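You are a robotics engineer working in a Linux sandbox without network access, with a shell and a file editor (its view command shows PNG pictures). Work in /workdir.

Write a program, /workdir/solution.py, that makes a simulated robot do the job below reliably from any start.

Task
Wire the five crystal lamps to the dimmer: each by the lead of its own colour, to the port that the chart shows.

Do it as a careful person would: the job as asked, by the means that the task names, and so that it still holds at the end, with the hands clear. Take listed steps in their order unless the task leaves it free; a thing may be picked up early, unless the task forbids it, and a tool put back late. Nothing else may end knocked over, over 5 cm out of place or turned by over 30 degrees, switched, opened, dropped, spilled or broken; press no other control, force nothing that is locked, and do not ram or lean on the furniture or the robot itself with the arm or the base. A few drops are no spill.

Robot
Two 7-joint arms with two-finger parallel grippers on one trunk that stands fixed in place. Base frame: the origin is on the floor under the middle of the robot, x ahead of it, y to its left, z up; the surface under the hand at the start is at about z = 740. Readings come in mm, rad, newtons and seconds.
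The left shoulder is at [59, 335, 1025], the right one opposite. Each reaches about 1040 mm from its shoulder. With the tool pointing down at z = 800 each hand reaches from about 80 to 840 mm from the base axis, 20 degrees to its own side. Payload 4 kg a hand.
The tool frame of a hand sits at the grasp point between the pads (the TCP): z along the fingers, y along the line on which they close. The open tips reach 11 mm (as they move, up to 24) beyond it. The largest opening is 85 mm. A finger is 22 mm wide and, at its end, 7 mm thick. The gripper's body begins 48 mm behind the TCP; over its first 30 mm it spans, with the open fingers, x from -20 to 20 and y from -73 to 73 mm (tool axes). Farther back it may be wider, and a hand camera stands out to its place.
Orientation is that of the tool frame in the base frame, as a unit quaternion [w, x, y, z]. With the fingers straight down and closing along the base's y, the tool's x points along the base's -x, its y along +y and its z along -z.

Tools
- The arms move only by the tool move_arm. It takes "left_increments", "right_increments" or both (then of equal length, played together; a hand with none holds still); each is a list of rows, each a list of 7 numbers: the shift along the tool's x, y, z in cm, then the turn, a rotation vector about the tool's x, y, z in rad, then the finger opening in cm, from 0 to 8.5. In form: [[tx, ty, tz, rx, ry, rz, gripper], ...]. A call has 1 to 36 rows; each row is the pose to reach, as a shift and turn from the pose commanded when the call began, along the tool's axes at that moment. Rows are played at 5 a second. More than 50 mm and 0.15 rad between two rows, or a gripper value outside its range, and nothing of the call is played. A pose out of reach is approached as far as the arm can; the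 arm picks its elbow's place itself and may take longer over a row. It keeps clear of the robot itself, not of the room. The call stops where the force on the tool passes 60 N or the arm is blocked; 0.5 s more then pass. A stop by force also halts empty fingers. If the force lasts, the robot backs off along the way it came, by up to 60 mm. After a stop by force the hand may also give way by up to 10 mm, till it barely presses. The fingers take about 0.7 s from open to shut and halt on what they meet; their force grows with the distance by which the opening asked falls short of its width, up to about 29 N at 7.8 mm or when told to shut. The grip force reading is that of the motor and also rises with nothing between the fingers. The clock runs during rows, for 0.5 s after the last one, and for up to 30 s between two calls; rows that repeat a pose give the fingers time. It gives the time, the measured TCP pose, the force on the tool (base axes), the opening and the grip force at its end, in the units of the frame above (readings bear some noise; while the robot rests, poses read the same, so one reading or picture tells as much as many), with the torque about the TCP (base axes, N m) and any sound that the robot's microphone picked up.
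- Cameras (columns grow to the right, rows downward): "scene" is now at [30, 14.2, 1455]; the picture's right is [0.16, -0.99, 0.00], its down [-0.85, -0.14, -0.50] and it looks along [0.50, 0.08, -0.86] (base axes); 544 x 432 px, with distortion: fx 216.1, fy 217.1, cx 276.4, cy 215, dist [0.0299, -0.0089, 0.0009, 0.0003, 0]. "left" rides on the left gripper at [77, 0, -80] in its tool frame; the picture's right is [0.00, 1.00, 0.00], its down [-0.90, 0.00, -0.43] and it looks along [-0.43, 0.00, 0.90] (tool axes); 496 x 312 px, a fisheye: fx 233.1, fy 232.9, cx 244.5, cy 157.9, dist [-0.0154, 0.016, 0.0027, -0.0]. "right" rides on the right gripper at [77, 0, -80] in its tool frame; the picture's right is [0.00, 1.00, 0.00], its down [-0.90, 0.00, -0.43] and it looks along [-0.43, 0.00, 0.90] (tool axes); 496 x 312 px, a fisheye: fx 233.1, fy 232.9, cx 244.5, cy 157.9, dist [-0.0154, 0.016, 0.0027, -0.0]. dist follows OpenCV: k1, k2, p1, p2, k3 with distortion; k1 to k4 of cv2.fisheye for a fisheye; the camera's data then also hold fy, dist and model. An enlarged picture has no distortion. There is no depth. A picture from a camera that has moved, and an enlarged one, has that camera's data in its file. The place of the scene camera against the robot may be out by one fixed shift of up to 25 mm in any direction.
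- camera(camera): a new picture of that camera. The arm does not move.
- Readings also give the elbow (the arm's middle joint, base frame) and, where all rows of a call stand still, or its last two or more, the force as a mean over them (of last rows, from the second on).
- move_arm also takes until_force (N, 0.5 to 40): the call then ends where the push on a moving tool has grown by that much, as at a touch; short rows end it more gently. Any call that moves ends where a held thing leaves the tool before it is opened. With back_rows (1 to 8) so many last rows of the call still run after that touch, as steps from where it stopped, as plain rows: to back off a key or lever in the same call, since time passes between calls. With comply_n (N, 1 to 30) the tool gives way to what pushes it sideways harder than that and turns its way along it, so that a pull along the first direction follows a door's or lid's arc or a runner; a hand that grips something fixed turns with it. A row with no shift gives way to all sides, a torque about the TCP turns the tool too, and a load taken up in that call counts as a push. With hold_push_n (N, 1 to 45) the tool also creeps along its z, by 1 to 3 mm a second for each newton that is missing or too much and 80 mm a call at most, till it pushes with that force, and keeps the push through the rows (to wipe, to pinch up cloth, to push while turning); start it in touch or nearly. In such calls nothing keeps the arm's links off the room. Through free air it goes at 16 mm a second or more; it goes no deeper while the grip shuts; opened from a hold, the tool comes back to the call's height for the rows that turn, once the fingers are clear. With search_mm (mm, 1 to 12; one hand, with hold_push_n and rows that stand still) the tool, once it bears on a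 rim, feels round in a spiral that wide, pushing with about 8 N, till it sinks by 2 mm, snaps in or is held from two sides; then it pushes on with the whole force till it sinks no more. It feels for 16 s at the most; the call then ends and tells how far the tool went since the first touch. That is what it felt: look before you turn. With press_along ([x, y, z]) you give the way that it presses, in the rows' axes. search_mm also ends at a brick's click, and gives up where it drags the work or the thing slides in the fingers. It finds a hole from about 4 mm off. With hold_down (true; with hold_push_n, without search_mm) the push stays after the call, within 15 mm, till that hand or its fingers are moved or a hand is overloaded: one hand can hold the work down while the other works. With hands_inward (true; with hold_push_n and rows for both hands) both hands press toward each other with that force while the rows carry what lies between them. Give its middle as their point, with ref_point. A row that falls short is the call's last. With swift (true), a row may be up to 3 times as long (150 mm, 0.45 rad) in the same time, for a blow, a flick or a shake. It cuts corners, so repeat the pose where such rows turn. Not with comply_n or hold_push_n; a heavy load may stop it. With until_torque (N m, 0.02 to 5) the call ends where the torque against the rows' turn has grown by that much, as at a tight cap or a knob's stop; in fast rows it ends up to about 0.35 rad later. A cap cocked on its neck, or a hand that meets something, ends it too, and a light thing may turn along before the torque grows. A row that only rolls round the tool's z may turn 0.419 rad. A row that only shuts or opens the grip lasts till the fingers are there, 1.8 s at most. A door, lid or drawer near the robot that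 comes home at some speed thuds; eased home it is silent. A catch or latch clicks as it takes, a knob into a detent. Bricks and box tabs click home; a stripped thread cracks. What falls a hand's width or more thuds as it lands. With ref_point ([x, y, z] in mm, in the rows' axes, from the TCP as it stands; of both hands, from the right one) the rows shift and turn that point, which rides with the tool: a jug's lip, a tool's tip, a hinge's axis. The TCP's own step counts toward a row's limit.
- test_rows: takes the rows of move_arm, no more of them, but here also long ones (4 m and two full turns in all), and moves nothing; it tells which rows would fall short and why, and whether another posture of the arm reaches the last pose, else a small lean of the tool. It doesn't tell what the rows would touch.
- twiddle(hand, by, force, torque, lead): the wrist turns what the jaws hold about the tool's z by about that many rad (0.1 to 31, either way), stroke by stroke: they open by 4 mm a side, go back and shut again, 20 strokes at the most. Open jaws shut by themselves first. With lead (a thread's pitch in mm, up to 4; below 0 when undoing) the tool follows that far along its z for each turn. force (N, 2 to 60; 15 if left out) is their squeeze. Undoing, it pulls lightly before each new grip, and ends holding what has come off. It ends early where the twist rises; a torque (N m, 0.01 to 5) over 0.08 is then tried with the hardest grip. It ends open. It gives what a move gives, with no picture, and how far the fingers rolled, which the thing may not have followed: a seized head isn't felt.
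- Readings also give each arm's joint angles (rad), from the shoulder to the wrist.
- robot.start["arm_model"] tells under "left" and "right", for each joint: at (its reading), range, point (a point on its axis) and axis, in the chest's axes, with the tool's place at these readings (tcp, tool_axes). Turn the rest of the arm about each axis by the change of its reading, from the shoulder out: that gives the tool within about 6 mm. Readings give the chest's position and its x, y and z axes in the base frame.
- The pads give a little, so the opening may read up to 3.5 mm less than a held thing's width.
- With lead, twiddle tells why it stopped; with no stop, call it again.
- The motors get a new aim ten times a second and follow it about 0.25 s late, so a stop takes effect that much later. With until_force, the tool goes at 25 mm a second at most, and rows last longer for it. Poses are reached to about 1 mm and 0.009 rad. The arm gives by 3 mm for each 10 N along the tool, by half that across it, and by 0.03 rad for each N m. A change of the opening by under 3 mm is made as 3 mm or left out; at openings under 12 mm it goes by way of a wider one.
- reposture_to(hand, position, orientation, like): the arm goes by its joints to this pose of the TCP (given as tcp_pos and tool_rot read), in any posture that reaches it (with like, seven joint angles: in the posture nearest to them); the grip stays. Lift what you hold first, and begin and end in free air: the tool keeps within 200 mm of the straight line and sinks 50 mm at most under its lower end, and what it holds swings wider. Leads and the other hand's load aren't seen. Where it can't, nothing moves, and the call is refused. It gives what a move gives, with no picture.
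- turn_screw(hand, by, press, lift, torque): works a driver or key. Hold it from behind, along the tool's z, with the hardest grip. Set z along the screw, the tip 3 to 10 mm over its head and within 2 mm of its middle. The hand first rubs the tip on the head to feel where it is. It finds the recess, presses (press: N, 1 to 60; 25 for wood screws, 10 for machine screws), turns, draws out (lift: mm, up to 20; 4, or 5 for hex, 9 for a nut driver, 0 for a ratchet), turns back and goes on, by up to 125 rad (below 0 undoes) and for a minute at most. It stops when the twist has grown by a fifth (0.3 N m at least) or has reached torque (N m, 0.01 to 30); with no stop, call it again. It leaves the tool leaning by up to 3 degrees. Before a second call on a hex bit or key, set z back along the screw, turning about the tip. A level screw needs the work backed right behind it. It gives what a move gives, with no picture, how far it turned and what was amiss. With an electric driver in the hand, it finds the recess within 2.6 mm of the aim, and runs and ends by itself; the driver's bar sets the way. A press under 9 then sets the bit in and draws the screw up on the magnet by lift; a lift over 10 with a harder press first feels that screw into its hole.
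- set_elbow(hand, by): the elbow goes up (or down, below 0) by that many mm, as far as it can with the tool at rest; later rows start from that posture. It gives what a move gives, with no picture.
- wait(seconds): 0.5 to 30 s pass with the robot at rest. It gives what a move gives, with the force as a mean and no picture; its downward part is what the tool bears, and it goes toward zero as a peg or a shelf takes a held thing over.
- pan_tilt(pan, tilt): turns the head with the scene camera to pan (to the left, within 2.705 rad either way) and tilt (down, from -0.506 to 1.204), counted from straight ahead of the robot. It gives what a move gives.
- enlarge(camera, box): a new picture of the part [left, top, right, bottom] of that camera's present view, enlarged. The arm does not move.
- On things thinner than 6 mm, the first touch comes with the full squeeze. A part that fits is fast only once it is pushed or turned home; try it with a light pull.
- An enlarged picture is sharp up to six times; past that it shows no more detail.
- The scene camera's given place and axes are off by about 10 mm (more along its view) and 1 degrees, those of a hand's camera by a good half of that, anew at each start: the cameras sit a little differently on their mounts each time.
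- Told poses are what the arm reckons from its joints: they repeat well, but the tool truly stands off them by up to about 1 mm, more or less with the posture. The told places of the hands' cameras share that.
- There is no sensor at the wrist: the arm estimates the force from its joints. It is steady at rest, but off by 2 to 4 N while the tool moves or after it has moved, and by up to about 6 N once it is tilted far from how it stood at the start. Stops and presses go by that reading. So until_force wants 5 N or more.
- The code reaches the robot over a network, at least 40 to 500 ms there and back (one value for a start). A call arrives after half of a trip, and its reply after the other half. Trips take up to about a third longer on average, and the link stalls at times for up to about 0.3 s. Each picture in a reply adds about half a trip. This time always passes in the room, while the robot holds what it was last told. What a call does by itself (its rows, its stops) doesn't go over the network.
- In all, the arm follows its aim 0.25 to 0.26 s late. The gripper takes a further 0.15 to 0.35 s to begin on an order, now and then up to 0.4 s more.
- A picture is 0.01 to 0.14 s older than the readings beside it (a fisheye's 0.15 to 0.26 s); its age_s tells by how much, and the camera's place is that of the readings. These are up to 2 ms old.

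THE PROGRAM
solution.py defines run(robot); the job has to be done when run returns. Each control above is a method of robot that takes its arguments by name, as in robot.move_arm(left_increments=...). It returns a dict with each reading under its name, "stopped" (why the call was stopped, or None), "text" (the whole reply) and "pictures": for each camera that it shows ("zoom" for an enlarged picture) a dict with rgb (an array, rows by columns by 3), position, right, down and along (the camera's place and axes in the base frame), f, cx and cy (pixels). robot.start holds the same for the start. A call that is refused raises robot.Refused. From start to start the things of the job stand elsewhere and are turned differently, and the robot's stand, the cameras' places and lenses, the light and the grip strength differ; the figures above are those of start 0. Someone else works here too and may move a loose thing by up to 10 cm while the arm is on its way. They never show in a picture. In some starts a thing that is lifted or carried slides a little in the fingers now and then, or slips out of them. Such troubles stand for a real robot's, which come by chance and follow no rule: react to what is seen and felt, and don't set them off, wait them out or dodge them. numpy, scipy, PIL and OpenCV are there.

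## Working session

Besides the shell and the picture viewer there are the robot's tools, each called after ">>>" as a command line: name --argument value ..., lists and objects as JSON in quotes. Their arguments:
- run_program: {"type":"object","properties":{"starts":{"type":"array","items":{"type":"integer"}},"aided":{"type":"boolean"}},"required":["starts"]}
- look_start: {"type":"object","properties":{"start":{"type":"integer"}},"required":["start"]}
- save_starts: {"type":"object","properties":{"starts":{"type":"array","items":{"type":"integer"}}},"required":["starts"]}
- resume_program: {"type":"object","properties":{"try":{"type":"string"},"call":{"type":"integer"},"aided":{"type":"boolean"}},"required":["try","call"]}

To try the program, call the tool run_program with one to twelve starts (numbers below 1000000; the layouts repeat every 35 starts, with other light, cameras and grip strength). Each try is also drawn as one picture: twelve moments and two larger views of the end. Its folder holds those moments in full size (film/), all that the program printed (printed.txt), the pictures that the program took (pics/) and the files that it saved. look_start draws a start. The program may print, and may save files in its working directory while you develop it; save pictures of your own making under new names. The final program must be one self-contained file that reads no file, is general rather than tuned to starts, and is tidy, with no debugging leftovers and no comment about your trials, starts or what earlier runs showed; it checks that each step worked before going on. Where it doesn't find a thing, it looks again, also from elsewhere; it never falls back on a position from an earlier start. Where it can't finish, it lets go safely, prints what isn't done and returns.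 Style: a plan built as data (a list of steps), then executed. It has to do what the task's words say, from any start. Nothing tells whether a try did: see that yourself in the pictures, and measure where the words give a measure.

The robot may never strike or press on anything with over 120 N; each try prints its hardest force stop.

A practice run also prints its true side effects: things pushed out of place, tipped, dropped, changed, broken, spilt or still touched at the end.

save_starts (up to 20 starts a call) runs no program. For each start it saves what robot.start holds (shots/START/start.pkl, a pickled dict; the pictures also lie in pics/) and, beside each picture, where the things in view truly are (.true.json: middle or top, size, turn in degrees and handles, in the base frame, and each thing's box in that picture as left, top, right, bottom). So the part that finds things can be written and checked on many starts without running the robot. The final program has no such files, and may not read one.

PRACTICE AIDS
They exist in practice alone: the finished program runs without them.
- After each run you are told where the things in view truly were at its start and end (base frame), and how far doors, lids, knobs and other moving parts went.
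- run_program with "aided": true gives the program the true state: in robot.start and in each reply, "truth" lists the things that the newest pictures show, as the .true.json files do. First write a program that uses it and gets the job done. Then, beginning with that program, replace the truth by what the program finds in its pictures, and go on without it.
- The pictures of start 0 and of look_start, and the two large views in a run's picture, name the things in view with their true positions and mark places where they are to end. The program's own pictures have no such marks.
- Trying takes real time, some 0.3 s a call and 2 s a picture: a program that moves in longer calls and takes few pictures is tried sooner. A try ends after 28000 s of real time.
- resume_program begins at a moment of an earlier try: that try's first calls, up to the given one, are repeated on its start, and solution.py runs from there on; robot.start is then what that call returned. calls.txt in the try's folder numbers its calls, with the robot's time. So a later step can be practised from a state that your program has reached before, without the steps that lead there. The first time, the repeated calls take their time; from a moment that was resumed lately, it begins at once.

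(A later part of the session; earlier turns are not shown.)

```bash
cd /workdir && cp -r src src_old4 && ls src && wc -l src/* && cat src/a_head.py src/b_rig.py
```

```text
a_head.py
b_rig.py
c_maps.py
d_find.py
dev.py
e_measure.py
f_hand.py
g_scene.py
h_job.py
  144 src/a_head.py
  127 src/b_rig.py
  114 src/c_maps.py
  332 src/d_find.py
   66 src/dev.py
  193 src/e_measure.py
  136 src/f_hand.py
  294 src/g_scene.py
  509 src/h_job.py
 1915 total
"""Wire five crystal lamps to a dimmer, each by the lead of its colour, to the port on the chart.

The head camera reads the chart and keeps track of the leads. The hand cameras, calibrated on the
dimmer's ports, measure sockets and plugs. Lengths are in mm, angles in rad, in the base frame.
"""
import re
from contextlib import contextmanager, suppress
from dataclasses import dataclass, replace
from functools import partial
from itertools import combinations, islice, permutations, product

import cv2
import numpy as np
from scipy import ndimage, sparse
from scipy.optimize import least_squares, linear_sum_assignment, minimize
from scipy.sparse.csgraph import dijkstra
from scipy.spatial import cKDTree
from scipy.spatial.transform import Rotation

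HANDS = ("left", "right")
SIDE = {"left": 1, "right": -1}
OTHER = {"left": "right", "right": "left"}
UP = np.array([0.0, 0.0, 1.0])
WRIST, REACH = 310.0, 718.0          # the wrist behind the TCP, and its reach from the shoulder
FINGERTIP, FINGER_WIDTH = 23.7, 22.0
SEAM = (FINGER_WIDTH / 2, 0.0, 3.0)   # where the shut pads meet, on the camera's side (tool axes)
TILTS = (0.1, 0.17, 0.26, 0.34)      # the more upright the hand, the better it holds a plug
HOVER = 90.0                         # how far above a plug the hand looks at it
CAGE = 19.0                          # an opening that frees a plug, but does not let it roll away
BEARING = 6.5                        # bearing down harder than this tips a plug in the fingers
SNAG_FORCE = 9.0                     # a lead that pulls harder than this has caught on something

# The things of the job.
TABLE = 740.0
SOCKET_Z = TABLE + 30.0
DIMMER_TOP = TABLE + 68.0
PORTS = (1, 2, 3, 4, 5)
PORT_PITCH = 36.0
PLUG_RADIUS = 6.8
PLUG_Z = TABLE + PLUG_RADIUS
BODY, PIN, CONE = 31.0, 9.0, 10.0
SEATED = 16.0                        # from a socket's face to the middle of a plug that is home
LEAD = 545.0                         # the length of a lead with its plugs
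COLOURS = ("purple", "orange", "blue", "white", "green")
HUES = {"purple": (0.45, 0.89), "orange": (0.72, -0.69), "blue": (-0.62, 0.78), "green": (-0.68, -0.73)}


class Trouble(Exception):
    """A step did not come off; it may be tried again after a fresh look."""


# ---------------------------------------------------------------------------------- geometry

def heading(yaw):
    return np.array([np.cos(yaw), np.sin(yaw), 0.0])


def leftward(yaw):
    return np.array([-np.sin(yaw), np.cos(yaw), 0.0])


def wrap(angle):
    return (angle + np.pi) % (2 * np.pi) - np.pi


def at_height(point, z):
    return np.array([point[0], point[1], z])


def flat_distance(a, b):
    return float(np.hypot(a[0] - b[0], a[1] - b[1]))


def tool_axes(yaw=0.0, tilt=0.0, roll=0.0):
    """Fingers down and tilted toward the heading yaw, the camera behind them, rolled about that heading."""
    return Rotation.from_euler("ZXY", [yaw, roll, np.pi - tilt]).as_matrix()


def shifted(pose, shift):
    return pose[0] + shift, pose[1]


def between(start, poses, step):
    """Poses at short, even steps on the straight way from start through these poses."""
    path, (position, axes) = [], start
    for goal, goal_axes in poses:
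        turn = Rotation.from_matrix(axes.T @ goal_axes).as_rotvec()
        count = int(max(1, np.ceil(np.linalg.norm(goal - position) / step), np.ceil(np.linalg.norm(turn) / 0.13)))
        for share in np.arange(1, count + 1) / count:
            path.append((position + share * (goal - position), axes @ Rotation.from_rotvec(share * turn).as_matrix()))
        position, axes = path[-1]
    return path


def sample(image, uv):
    """Bilinear values of a one-channel image at pixel places (..., 2); zero outside."""
    return ndimage.map_coordinates(image, [uv[..., 1], uv[..., 0]], order=1, cval=0.0)


class Shot:
    """A picture without distortion. `fix` corrects the told camera pose: a shift and a turn, in its axes."""

    def __init__(self, picture, fix):
        self.rgb = np.asarray(picture["rgb"])
        self.f = float(picture["f"])
        self.centre = np.array([picture["cx"], picture["cy"]], float)
        self.told = told_pose(picture)
        self.correct(fix)

    def correct(self, fix):
        self.position, self.axes = corrected(self.told, fix)
        return self

    def project(self, points):
        v = (np.asarray(points, float) - self.position) @ self.axes
        return v[..., :2] / np.maximum(v[..., 2:], 1.0) * self.f + self.centre

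    def hit(self, uv, z):
        """Where the rays through these pixels meet the level z."""
        xy = (np.asarray(uv, float) - self.centre) / self.f
        ray = np.concatenate([xy, np.ones_like(xy[..., :1])], -1) @ self.axes.T
        return self.position + ray * (z - self.position[2]) / ray[..., 2:]

    def scale(self, point):
        """Pixels for each mm at this point."""
        return self.f / float((point - self.position) @ self.axes[:, 2])

    def warp(self, points):
        """The picture's colours at a grid of points, and which of these it shows."""
        uv = self.project(points).astype(np.float32)
        height, width = self.rgb.shape[:2]
        shown = (uv > 1).all(-1) & (uv[..., 0] < width - 2) & (uv[..., 1] < height - 2)
        return cv2.remap(self.rgb, uv, None, cv2.INTER_LINEAR, borderMode=cv2.BORDER_REPLICATE), shown


def told_pose(picture):
    axes = np.array([picture["right"], picture["down"], picture["along"]], float).T
    return np.array(picture["position"], float), axes


def corrected(pose, fix):
    position, axes = pose
    return position + axes @ fix[:3], axes @ Rotation.from_rotvec(fix[3:]).as_matrix()


# ---------------------------------------------------------------------------------- the robot

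class Rig:
    """Moves to poses in the base frame, and aimed pictures."""

    def __init__(self, robot):
        self.robot = robot
        self.reading = robot.start
        self.lens = robot.start["pictures"]
        self.aim = {hand: self.pose(hand) for hand in HANDS}
        self.opening = {hand: self.width(hand) for hand in HANDS}
        self.fix = {camera: np.zeros(6) for camera in HANDS + ("scene",)}
        self.head = told_pose(self.lens["scene"])
        self.mount, self.shoulder = {}, {}
        self.heard = set()
        chest = np.array(robot.start["chest position"])
        for hand in HANDS:
            (tcp, tool), (position, axes) = self.pose(hand), told_pose(self.lens[hand])
            self.mount[hand] = tool.T @ (position - tcp), tool.T @ axes
            self.shoulder[hand] = chest + robot.start["arm_model"][hand]["point"][1]

    def pose(self, hand):
        w, x, y, z = self.reading[hand + "_tool_rot"]
        return np.array(self.reading[hand + "_tcp_pos"], float), Rotation.from_quat([x, y, z, w]).as_matrix()

    def width(self, hand):
        return self.reading[hand + "_gripper_width"]

    def force(self, hand):
        return np.array(self.reading[hand + "_force"], float)

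    def overreach(self, hand, position, axes):
        """By how much the wrist would lie beyond the arm's comfortable reach."""
        return float(np.linalg.norm(position - WRIST * axes[:, 2] - self.shoulder[hand])) - REACH

    def twist_room(self, hand, position, axes):
        """How far the hand could still turn about the upright at this pose; below zero, it is out of range."""
        (x, y, _), across = position - self.shoulder[hand], axes[:, 1]
        twist = 1.3 + wrap(SIDE[hand] * (np.arctan2(-across[0], across[1]) - np.arctan2(y, x)) - 1.3)
        slack = -self.overreach(hand, position, axes)
        return min(twist + min(0.75, 0.11 + 0.0025 * slack), min(3.1, 0.9 + 0.022 * slack) - twist)

    def reaches(self, hand, pose, twist=0.0):
        return self.overreach(hand, *pose) <= 0 and self.twist_room(hand, *pose) > twist

    def balls(self, hand, poses, opening):
        """Centres and radii of balls that enclose the hand, its camera and its forearm at all these poses."""
        half, centres = opening / 2, []
        balls = np.array([(0, s * (half + y), z, r) for s in (1, -1) for y, z, r in ((2, 12, 11), (9, -15, 14))]
                         + [(0, s * (0.4 * half + 30), -45, 22) for s in (1, -1)]
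                         + [(77, 0, -90, 28), (0, 0, -85, 42), (0, 0, -130, 46), (0, 0, -190, 52),
                            (0, 0, -250, 56), (0, 0, -WRIST, 58)])
        for position, axes in poses:
            points = position + balls[:, :3] @ axes.T
            forearm = self.shoulder[hand] + 400 * UP - points[-1]
            centres += [points, points[-1] + np.outer((70, 140), forearm / np.linalg.norm(forearm))]
        return np.concatenate(centres), np.tile(np.r_[balls[:, 3], 50, 50], len(poses))

    def within_reach(self, hand, position, axes):
        """This position, drawn in toward the shoulder as far as needed."""
        position = np.array(position, float)
        while self.overreach(hand, position, axes) > 0:
            inward = at_height(self.shoulder[hand] - position, 0.0)
            position += 5 * inward / np.linalg.norm(inward)
        return position

    def move(self, hand, *poses, opening=None, step=45.0, rest=0, **options):
        """Go straight through these poses, (position, axes) each. Returns the reply of the last call."""
        if opening is not None:
            self.opening[hand] = opening
        path = between(self.aim[hand], poses or [self.aim[hand]], step)
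        path += path[-1:] * rest
        while path:
            part, path = path[:30], path[30:]
            origin, frame = self.aim[hand]
            grip = float(np.clip(self.opening[hand], 0, 85)) / 10
            rows = [[*(frame.T @ (p - origin) / 10).tolist(),
                     *Rotation.from_matrix(frame.T @ r).as_rotvec().tolist(), grip] for p, r in part]
            self.reading = self.robot.move_arm(**{hand + "_increments": rows}, **options)
            self.heard.update(re.findall(r"\b(snap|pop)\b", self.reading["text"]))
            self.aim[hand] = self.pose(hand) if self.reading["stopped"] else part[-1]
            if self.reading["stopped"]:
                break
        return self.reading

    def travel(self, hand, *poses, **options):
        """A move through free air, which has to arrive."""
        for _ in range(3):
            reply = self.move(hand, *poses, **options)
            if reply["stopped"]:
                raise Trouble(f"the {hand} hand was stopped: {reply['stopped']}")
            (position, axes), (goal, goal_axes) = self.pose(hand), self.aim[hand]
            if (np.linalg.norm(position - goal) < 3.5
                    and Rotation.from_matrix(axes.T @ goal_axes).magnitude() < 0.03):
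                return
            note("  short", hand, position - goal, self.force(hand), reply["text"][-200:].replace("\n", " "))  #dev
            self.aim[hand], poses = (position, axes), [(goal, goal_axes)]
        raise Trouble(f"the {hand} hand fell short of its pose")

    def turn_head(self, pan, tilt):
        self.reading = self.robot.pan_tilt(pan=float(pan), tilt=float(tilt))
        self.head = told_pose(self.robot.camera(camera="scene")["pictures"]["scene"])

    def look(self, camera, points):
        """An enlarged picture that takes in these points."""
        pose, lens = self.head, self.lens[camera]
        if camera != "scene":
            (tcp, tool), (offset, axes) = self.pose(camera), self.mount[camera]
            pose = tcp + tool @ offset, tool @ axes
        position, axes = corrected(pose, self.fix[camera])
        v = (np.asarray(points, float) - position) @ axes
        radius = np.maximum(np.hypot(v[:, 0], v[:, 1]), 1e-6)
        spread = radius / v[:, 2] if camera == "scene" else np.arctan2(radius, v[:, 2])
        uv = v[:, :2] * (lens["f"] * spread / radius)[:, None] + [lens["cx"], lens["cy"]]
        size = np.array(lens["rgb"].shape[1::-1])
        low = np.clip(np.floor(uv.min(0)), 0, size - 40)
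        high = np.clip(np.ceil(uv.max(0)), low + 40, size)
        reply = self.robot.enlarge(camera=camera, box=[int(n) for n in (*low, *high)])
        return Shot(reply["pictures"]["zoom"], self.fix[camera])


def block(centre, yaw, along, across, height=(0.0, 0.0)):
    """The corners of a box, given by its spans ahead of, left of and above a point."""
    return np.array([centre + a * heading(yaw) + b * leftward(yaw) + c * UP
                     for a, b, c in product(along, across, height)])
```

```bash
cd /workdir && cat src/f_hand.py src/g_scene.py
```

```text
# ---------------------------------------------------------------------------------- gripping and pushing

@dataclass(frozen=True)
class Grip:
    """How a hand takes a plug or a cord: firmly, lightly with its very tips, or by the cord.

    `tilt` and `turn` are the hand's, `rise` is the height of its fingertips over the table, `pitch` tells
    how far the plug's nose pointed down when it was taken, and `roll` turns the hand about the plug's axis.
    """
    hand: str
    tilt: float
    kind: str = "firm"
    turn: float = 0.0
    rise: float = -0.7
    pitch: float = 0.0
    roll: float = 0.0

    @property
    def opening(self):
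        return (17.0 if self.kind == "cord" else 23.0) + 25 * abs(np.sin(self.turn))

    @property
    def forward(self):
        return np.cos(self.turn) > 0

    def pose(self, plug):
        axes = tool_axes(plug.yaw + self.turn, self.tilt + self.pitch, self.roll)
        centre = PLUG_RADIUS + BODY / 2 * abs(np.sin(self.pitch))
        height = FINGERTIP * np.cos(self.tilt) + FINGER_WIDTH / 2 * np.sin(self.tilt) + self.rise - centre
        ahead = 1.0 if self.kind == "firm" else -2.0
        return plug.centre + ahead * plug.axis - height / np.cos(self.tilt) * axes[:, 2], axes

    def among(self, pushers):
        """This grip, rolled like the first of these that has its hand and tilt; None if there is none."""
        return next((replace(self, roll=other.roll) for other in pushers
                     if self.forward and (other.hand, other.tilt) == (self.hand, self.tilt)), None)

    def held(self, position, axes):
        """The plug that this grip holds when the hand is at this pose."""
        plug = Plug(np.zeros(3), heading(np.arctan2(-axes[0, 1], axes[1, 1]) - self.turn))
        return replace(plug, centre=position - self.pose(plug)[0])


@dataclass
class End:
    """One end of a connection: the lead's colour, and the dimmer's port or, with None, the lamp."""
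    colour: str
    port: int = None
    plugged: bool = False            # the plug sits in the socket
    home: bool = False               # and it was heard to snap

    def __str__(self):
        return f"the {self.colour} lead in " + (f"port {self.port}" if self.port else "its lamp")


class Push:
    """Moves of a hand with a plug in the axes of a socket: ahead, left and up from where the plug is at `seat`.

    The arm gives by about 0.6 mm for each newton, so how far it lags behind its aim tells how hard it pushes.
    """

    def __init__(self, rig, grip, seat):
        self.rig, self.hand, self.frame = rig, grip.hand, seat.frame
        self.origin, self.nose = grip.pose(seat), seat.centre + SEATED * seat.axis
        self.unloaded = self.frame @ rig.force(self.hand)

    @property
    def snapped(self):
        return "snap" in self.rig.heard

    @property
    def place(self):
        return self.frame @ (self.rig.pose(self.hand)[0] - self.origin[0])

    @property
    def depth(self):
        return float(self.place[0])

    @property
    def load(self):
        return self.frame @ self.rig.force(self.hand) - self.unloaded

    def through(self, *points, nod=0.0):
        turn = Rotation.from_rotvec(nod * self.frame[1]).as_matrix()
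        origin = self.nose + turn @ (self.origin[0] - self.nose), turn @ self.origin[1]
        reply = self.rig.move(self.hand, *[shifted(origin, np.array(point) @ self.frame) for point in points])
        note("   to", np.array(points[-1], float), self.place, self.load, "SNAP" * self.snapped)  #dev
        if reply["stopped"]:
            raise Trouble(f"the push was stopped: {reply['stopped']}")

    def touch(self, up):
        """Creep ahead until the pin bears lightly. Returns the depth at which it does."""
        self.through((-17, 0, up), (-13, 0, up))
        self.unloaded = self.frame @ self.rig.force(self.hand)
        for aim in np.arange(-8.0, 7.0, 1.5):
            self.through((aim, 0, up))
            if self.snapped or aim - self.depth > 2.0:
                return self.depth
        raise Trouble("the pin met nothing")

    def enter(self, up):
        """Circle the pin under a light push. Returns the depth of the socket's mouth if the pin sinks in."""
        mouth = self.touch(up)
        if not self.snapped:
            spiral = np.column_stack([np.linspace(2.5, 6.5, 16), np.tile(circle(4.5, 8), (2, 1))])
            self.through(*spiral + [mouth, 0, up + 0.5], (mouth + 6.5, 0, up + 0.3))
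        return mouth if self.snapped or self.depth > mouth + 1.0 else None

    def press(self, aim, up, bearing, thrust):
        """Push with up to 16 N step by step, then thrust: under a slow, hard push a plug creeps in the fingers.

        Bearing down with up to `bearing` N keeps a lamp, which no hand holds, from sliding.
        """
        left, bear, deepest = 0.0, 0.0, self.depth + 8
        while not self.snapped and aim - self.depth < 9 and self.depth < deepest:
            back, aside, lift = self.load
            bear = np.clip(0.9 * (-back - 4), 0, bearing)
            aim, left, up = aim + 1.3, left + 0.5 * aside, up - np.clip(0.7 * (bear - lift), -2, 3)
            self.through((aim, left, up), nod=0.0025 * bear)
        if thrust and not self.snapped:
            self.through((aim + thrust, left, up - 0.15 * bear), nod=0.0025 * bear)
        self.ease()

    def ease(self):
        """Take the load off the plug."""
        self.rig.move(self.hand, shifted(self.rig.pose(self.hand), -self.frame[0]), rest=1)

    def sticks(self):
        """Whether the plug resists a light pull."""
        place = self.place
        self.through(place - [6.5, 0, 0])
        stuck = place[0] - self.depth < 2.5
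        self.through(place if stuck else place - [20, 0, 0])
        return stuck


# ---------------------------------------------------------------------------------- the workplace

def resting(hand):
    """The pose in which a hand is out of the head camera's view."""
    return np.array([380.0, 480.0 * SIDE[hand], 1030.0]), tool_axes(0.75 * SIDE[hand])


class Workplace:
    """Where the dimmer and the lamps stand, which plugs are home, and how the hands get about between them."""

    def __init__(self, robot):
        self.rig = Rig(robot)
        self.dimmer, self.pattern, self.lamps, self.ends = None, None, {}, []

    # -- room to move

    @property
    def fixtures(self):
        return [fixture for fixture in (self.dimmer, *self.lamps.values()) if fixture]

    def fixture(self, end):
        return self.dimmer if end.port else self.lamps[end.colour]

    def seat(self, end, back=0.0):
        """The plug of this end when it is home, or so far back from there."""
        fixture = self.fixture(end)
        axis = heading(fixture.yaw)
        return Plug(fixture.socket(end.port or 3) - (SEATED + back) * axis, axis)

    def clearance(self, hand, poses, opening, skip=None, beside=()):
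        """The least gap between a hand at these poses and the dimmer, the lamps and the plugs in them.

        `skip` is a fixture to leave out, and `beside` are poses of the other hand to keep clear of as well.
        """
        centres, radii = self.rig.balls(hand, poses, opening)
        balls = [(self.seat(end, back).centre, PLUG_RADIUS) for end in self.ends for back in (-5, 10, 22)
                 if end.plugged and self.fixture(end) is not skip]
        balls += zip(*self.rig.balls(OTHER[hand], beside, 22)) if beside else []
        gaps = [fixture.distance(centres) for fixture in self.fixtures if fixture is not skip]
        gaps += [np.linalg.norm(centres - centre, axis=1) - radius for centre, radius in balls]
        return min([(gap - radii).min() for gap in gaps], default=100.0)

    def can_take(self, grip, plug, heights=(0.0, HOVER)):
        """Whether the arm reaches this grip's pose at these heights, with its wrist in range and the hand clear."""
        poses = [shifted(grip.pose(plug), height * UP) for height in heights]
        return (all(self.rig.reaches(grip.hand, pose) for pose in poses)
                and self.clearance(grip.hand, poses, grip.opening) > 1)

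    def route(self, hand, pose, opening):
        """The shortest way to a pose that keeps clear of things, or else the clearest; and its least gap."""
        rig, start = self.rig, self.rig.aim[hand]
        gap = partial(self.clearance, hand, opening=opening, beside=[rig.aim[OTHER[hand]]])
        needed, best = min(15, gap([start, pose]) - 1), (-np.inf, None)
        detours = [(-back, 0, 0) for back in (0, 30, 60, 100, 150, 200)] + [(0, 0, 70), (0, 0, 140), (-60, 0, 140)]
        detours += [(-40, 60 * SIDE[hand], up) for up in (40, 140)]
        for pair in sorted(product(detours, repeat=2), key=lambda pair: np.abs(pair).sum(0) @ [1, 2, 2]):
            way = [shifted(end, detour) for end, detour in zip((start, pose), pair) if any(detour)]
            way = [(rig.within_reach(hand, *corner), corner[1]) for corner in way] + [pose]
            best = max(best, (gap(between(start, way, 15)), way), key=lambda option: option[0])
            if best[0] > needed:
                break
        return best[1], best[0]

    def go(self, hand, pose, opening=None, **options):
        way, gap = self.route(hand, pose, max(self.rig.width(hand), opening or 0))
        if gap < 3: note("  TIGHT", hand, gap, len(way))  #dev
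        self.rig.travel(hand, *way, opening=opening, **options)

    def carry(self, hand, pose):
        """Go to a pose slowly enough to feel it when a lead catches on something."""
        self.go(hand, pose, until_force=SNAG_FORCE, rest=1)

    def rise(self, hand):
        """Lift an empty hand out of the leads' reach. If a cord has caught on it, go back down and sidestep."""
        rig, (start, axes) = self.rig, self.rig.aim[hand]
        for step in ([0, 0, 0], [-45, 0, 0], [0, 45, 0], [0, -45, 0], [-90, 0, 0]):
            low = rig.within_reach(hand, at_height(start + step, max(start[2], 825.0)), axes), axes
            high = rig.within_reach(hand, at_height(low[0] - [60, 0, 0], 1000.0), axes), axes
            if any(step) and self.clearance(hand, [low], 30) < 3:
                continue
            if not rig.move(hand, low, high, until_force=SNAG_FORCE + 2)["stopped"]:
                return
            note("  RISE", rig.reading["stopped"][:60], rig.pose(hand)[0], rig.force(hand))  #dev
            position = rig.aim[hand][0]
            rig.move(hand, (at_height(position, max(start[2], position[2] - 80)), axes), until_force=2 * SNAG_FORCE)
        raise Trouble(f"a cord has caught on the {hand} hand")

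    def park(self, *hands):
        for hand in hands or HANDS:
            if self.pattern is not None and self.rig.aim[hand][0][2] < 980:
                self.rise(hand)
            if np.linalg.norm(self.rig.aim[hand][0] - resting(hand)[0]) > 5:
                self.go(hand, resting(hand), opening=30.0)

    # -- holding the dimmer

    def holding_pose(self, hand, port, beside):
        """Where this hand best presses on the dimmer's top: near the push, clear of the lamps and the other hand."""
        options = []
        for ahead, aside, twist, tilt, lean in product((35, 55, 75), range(0, 121, 30), (0, 0.4, 0.8),
                                                       (0.15, 0.3, 0.45), (0, 0.2, 0.4)):
            left = np.clip((3 - port) * PORT_PITCH + SIDE[hand] * aside, -80, 80)
            spot = at_height(self.dimmer.centre + [ahead, left, 0] @ self.dimmer.frame, DIMMER_TOP)
            x, y, _ = spot - self.rig.shoulder[hand]
            axes = tool_axes(np.arctan2(y, x) + SIDE[hand] * twist, tilt, -SIDE[hand] * lean)
            pose = spot - FINGERTIP * axes[:, 2] + abs(axes[2, :2]) @ [FINGER_WIDTH / 2, 7] * UP, axes
            poses = [pose, shifted(pose, 25 * UP)]
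            if self.rig.reaches(hand, poses[1]):
                gap = self.clearance(hand, poses, 0, self.dimmer, beside)
                cost = abs(left - (3 - port) * PORT_PITCH) + 100 * np.hypot(tilt, lean) + 20 * twist
                options += [(cost + 4 * max(0, 25 - gap), pose, (gap, ahead, left, twist, tilt, lean))] if gap > 10 else []
        note("  holder", hand, port, min(options, key=lambda option: option[0], default=(0, None, None))[::2])  #dev
        return min(options, key=lambda option: option[0], default=(0, None))[1]

    @contextmanager
    def steadied(self, end, grip):
        """While the block runs, the free hand presses the dimmer onto the table. Yields whether it does."""
        rig, hand, held = self.rig, OTHER[grip.hand], False
        pose = end.port and self.holding_pose(hand, end.port, [rig.aim[grip.hand], grip.pose(self.seat(end, -5))])
        if not pose or self.route(hand, shifted(pose, 25 * UP), 30)[1] < 5:
            yield False
            return
        try:
            with suppress(Trouble):
                self.go(hand, shifted(pose, 25 * UP), opening=0.0, rest=1)
                rig.move(hand, shifted(pose, -12 * UP), step=10, until_force=8)
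                note("  touched", rig.pose(hand)[0] - pose[0], rig.force(hand))  #dev
                if rig.reading["stopped"] and abs(rig.pose(hand)[0][2] - pose[0][2]) < 6:
                    rig.move(hand, shifted(rig.aim[hand], -11 * UP), step=3, rest=1)
                    held = rig.force(hand)[2] > 12
            note("  HELD", held, rig.pose(hand)[0] - pose[0], rig.force(hand))  #dev
            yield held
        finally:
            position, axes = rig.pose(hand)
            rig.move(hand, (at_height(position, max(position[2], pose[0][2] + 25)), axes))
            self.go(hand, resting(hand), opening=0.0)

    # -- looking with the head

    def tiles(self, along, height=0.0):
        """Three enlarged pictures that together show a strip of the table, the middle one first."""
        self.park()
        x, y, _ = self.dimmer.centre if self.dimmer else (680.0, 0.0, 0.0)
        return [self.rig.look("scene", block(np.array([x, y + aside, TABLE]), 0, along, (-210, 210), (0, height)))
                for aside in (0, 400, -400)]

    def row_tiles(self):
        return self.tiles((-210, 260), 120.0)

    def survey(self):
        """Find the dimmer and the lamps."""
        for pan, tilt in ((0, 0.95), (0.12, 0.85), (-0.12, 1.05), (0, 0.75)):
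            self.park()
            self.rig.turn_head(pan, tilt)
            shots = self.row_tiles()
            rough = find_dimmer(shots)
            if rough is None:
                continue
            self.dimmer = refine_dimmer(shots, rough)
            self.lamps = find_lamps(shots, self.dimmer)
            note("survey", self.dimmer, self.lamps)  #dev
            if len(self.lamps) == len(COLOURS):
                return
        raise Trouble("the dimmer and the five lamps were not all found")

    def study_chart(self):
        """Read from the chart which port each lead belongs in."""
        for width, top in ((300, 400), (450, 480), (220, 360)):
            centre = at_height(self.dimmer.centre, TABLE) + [170, 0, 0]
            chart = read_chart(self.rig.look("scene", block(centre, 0, (-100, 100), (-width, width), (30, top))))
            if chart:
                self.ends = [End(colour, port) for colour in COLOURS for port in (chart[colour], None)]
                return
        raise Trouble("the chart could not be read")

    def track(self, shots):
        """Take note of a dimmer or a lamp that has been moved, and of plugs that have come out."""
        seen = follow_dimmer(shots, self.dimmer, self.pattern)
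        if seen is None:
            raise Trouble("the dimmer was not found again")
        if flat_distance(seen.centre, self.dimmer.centre) > 7 or abs(seen.yaw - self.dimmer.yaw) > 0.12:
            note("MOVED dimmer", self.dimmer, seen)  #dev
            self.dimmer = seen
        for end in self.ends:
            plugged = end.plugged and shows_plug(shots, self.seat(end), end.colour)
            if not end.port and not (plugged and end.colour in HUES):
                plugged = not self.lamps[end.colour].shows_hole(shots)
                if plugged and not (end.plugged and end.colour == "white"):
                    seen = find_lamps(shots, self.dimmer, [end.colour]).get(end.colour)
                    note("MOVED?", end.colour, self.lamps[end.colour], seen)  #dev
                    if seen and flat_distance(seen.centre, self.lamps[end.colour].centre) < 160:
                        self.lamps[end.colour], plugged = seen, False
            if end.plugged and not plugged:
                note("UNDONE", str(end))  #dev
                end.plugged = end.home = False
                self.rig.heard.discard("pop")

    def overview(self):
        shots = self.tiles((-360, 240))
        self.track(shots)
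        return Table(shots, self.dimmer, self.fixtures)

    # -- looking with a hand

    def viewpoint(self, hand, fixture, yaw, tilt, roll, distance):
        """A pose from which the hand's camera sees this fixture's face, turned, tilted and rolled so."""
        axes = tool_axes(fixture.yaw + yaw, tilt, roll)
        eye = fixture.centre - distance * axes @ [-0.37, 0, 0.93]
        position = self.rig.within_reach(hand, eye - axes @ self.rig.mount[hand][0], axes)
        while self.clearance(hand, [(position, axes)], 30) < 20:
            position += [-5, 0, 5]
        return position, axes

    def measure_socket(self, hand, fixture, port=3):
        """Place this fixture by one of its sockets, as the hand's camera sees it. Returns whether it did."""
        socket, half = fixture.socket(port), 100 if fixture.is_dimmer else 60
        shot = self.rig.look(hand, block(fixture.centre, fixture.yaw, (-25, 25), (-half, half), (-30, 40)))
        marks = shot.hit(socket_marks(shot, fixture), SOCKET_Z)
        holes = [hole for hole in marks if flat_distance(hole, socket) < (15 if fixture.is_dimmer else 40)]
        if len(holes) != 1:
            note("  NOHOLE", fixture, marks)  #dev
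            return False
        offset, face = (3 - port) * PORT_PITCH, ()
        if fixture.is_dimmer:
            free = [end.port for end in self.ends if end.port and not end.plugged]
            steps = (marks - holes[0]) @ fixture.frame[:2].T
            if any(abs(ahead) < 15 and round(port - left / PORT_PITCH) not in free for ahead, left in steps):
                note("  WRONGROW", steps)  #dev
                return False
            face = (max(-50, -92 - offset), min(50, 92 - offset)), 36
        yaw = face_heading([shot], holes[0], fixture.yaw + np.arange(-0.24, 0.24, 0.006), *face)
        note("  hole", port, fixture.frame @ (holes[0] - socket), np.degrees([fixture.yaw, yaw]), truth(shot, "dimmer" if fixture.is_dimmer else "lamp"))  #dev
        fixture.centre, fixture.yaw = holes[0] - offset * leftward(yaw), yaw
        return True

    # -- calibration

    def calibrate(self, hand):
        """Find how the hand's camera truly sits, from its fingers and several views of the dimmer's rings."""
        rig, sightings, seam, misfit = self.rig, [], None, np.inf
        views = [(0, 0.45, 0, 300), (0, 0.3, 0, 175), (0.6, 0.3, 0, 190), (0, 0.3, 0.4, 195), (0, 0.7, 0, 185),
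                 (0, 0.3, -0.4, 195), (-0.6, 0.3, 0, 190), (0, 0.1, 0, 195)]
        for view in views:
            pose = self.viewpoint(hand, self.dimmer, *view)
            if rig.twist_room(hand, *pose) < -0.1:
                continue
            self.go(hand, pose, opening=0.0, rest=1)
            if seam is None:
                rig.move(hand, rest=2)
                tcp, tool = rig.pose(hand)
                shot = rig.look(hand, tcp + np.array(list(product([11], (-25, 25), (-15, 25)))) @ tool.T)
                seam = shot, (tcp, tool), finger_seam(shot, (tcp, tool))
            spare = 18 if sightings else 70
            shot = rig.look(hand, block(self.dimmer.centre, self.dimmer.yaw, (-spare, spare), (-80 - spare, 80 + spare)))
            marks = socket_marks(shot, self.dimmer)
            dimmer = self.dimmer if sightings else dimmer_from_row(shot, marks)
            if dimmer is None:
                continue
            sightings += [(shot, port, pixel) for port, pixel in match_ports(shot, marks, dimmer, 16)]
            rig.fix[hand], dimmer, misfit = fit_hand_camera(sightings, dimmer, seam)
            for lamp in self.lamps.values():
                lamp.centre = lamp.centre + dimmer.centre - self.dimmer.centre
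            self.dimmer = dimmer
        note("cal", hand, len(sightings), misfit, rig.fix[hand], self.dimmer)  #dev
        self.park(hand)
        if len(sightings) < 20 or misfit > 0.6:
            raise Trouble(f"the {hand} camera could not be calibrated")

    def align_head(self):
        """Correct the head camera's pose, so that it sees the ports and the outer lamps where the hands do."""
        measured = []
        for hand in HANDS:
            colour = max(self.lamps, key=lambda colour: SIDE[hand] * self.lamps[colour].centre[1])
            lamp = self.lamps[colour]
            self.go(hand, self.viewpoint(hand, lamp, -lamp.yaw, 0.45, 0, 200), opening=0.0, rest=1)
            if self.measure_socket(hand, lamp):
                measured.append(colour)
            self.park(hand)
        shots = self.row_tiles()
        rough = find_dimmer(shots)
        if rough is None:
            raise Trouble("the dimmer was not found again")
        seen = refine_dimmer(shots, rough)
        lamps = find_lamps(shots, seen)
        pairs = [(seen.socket(port), self.dimmer.socket(port)) for port in PORTS]
        pairs += 2 * [(lamps[colour].centre, self.lamps[colour].centre) for colour in measured if colour in lamps]
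        sighted, true = np.swapaxes(pairs, 0, 1)
        self.rig.fix["scene"] = fit_head_camera(shots[0], shots[0].project(sighted), true)
        lamps = find_lamps([shot.correct(self.rig.fix["scene"]) for shot in shots], self.dimmer)
        self.lamps.update({colour: lamp for colour, lamp in lamps.items() if colour not in measured})
        self.pattern = top_print(shots, self.dimmer)
        note("head", self.rig.fix["scene"], self.lamps)  #dev
```

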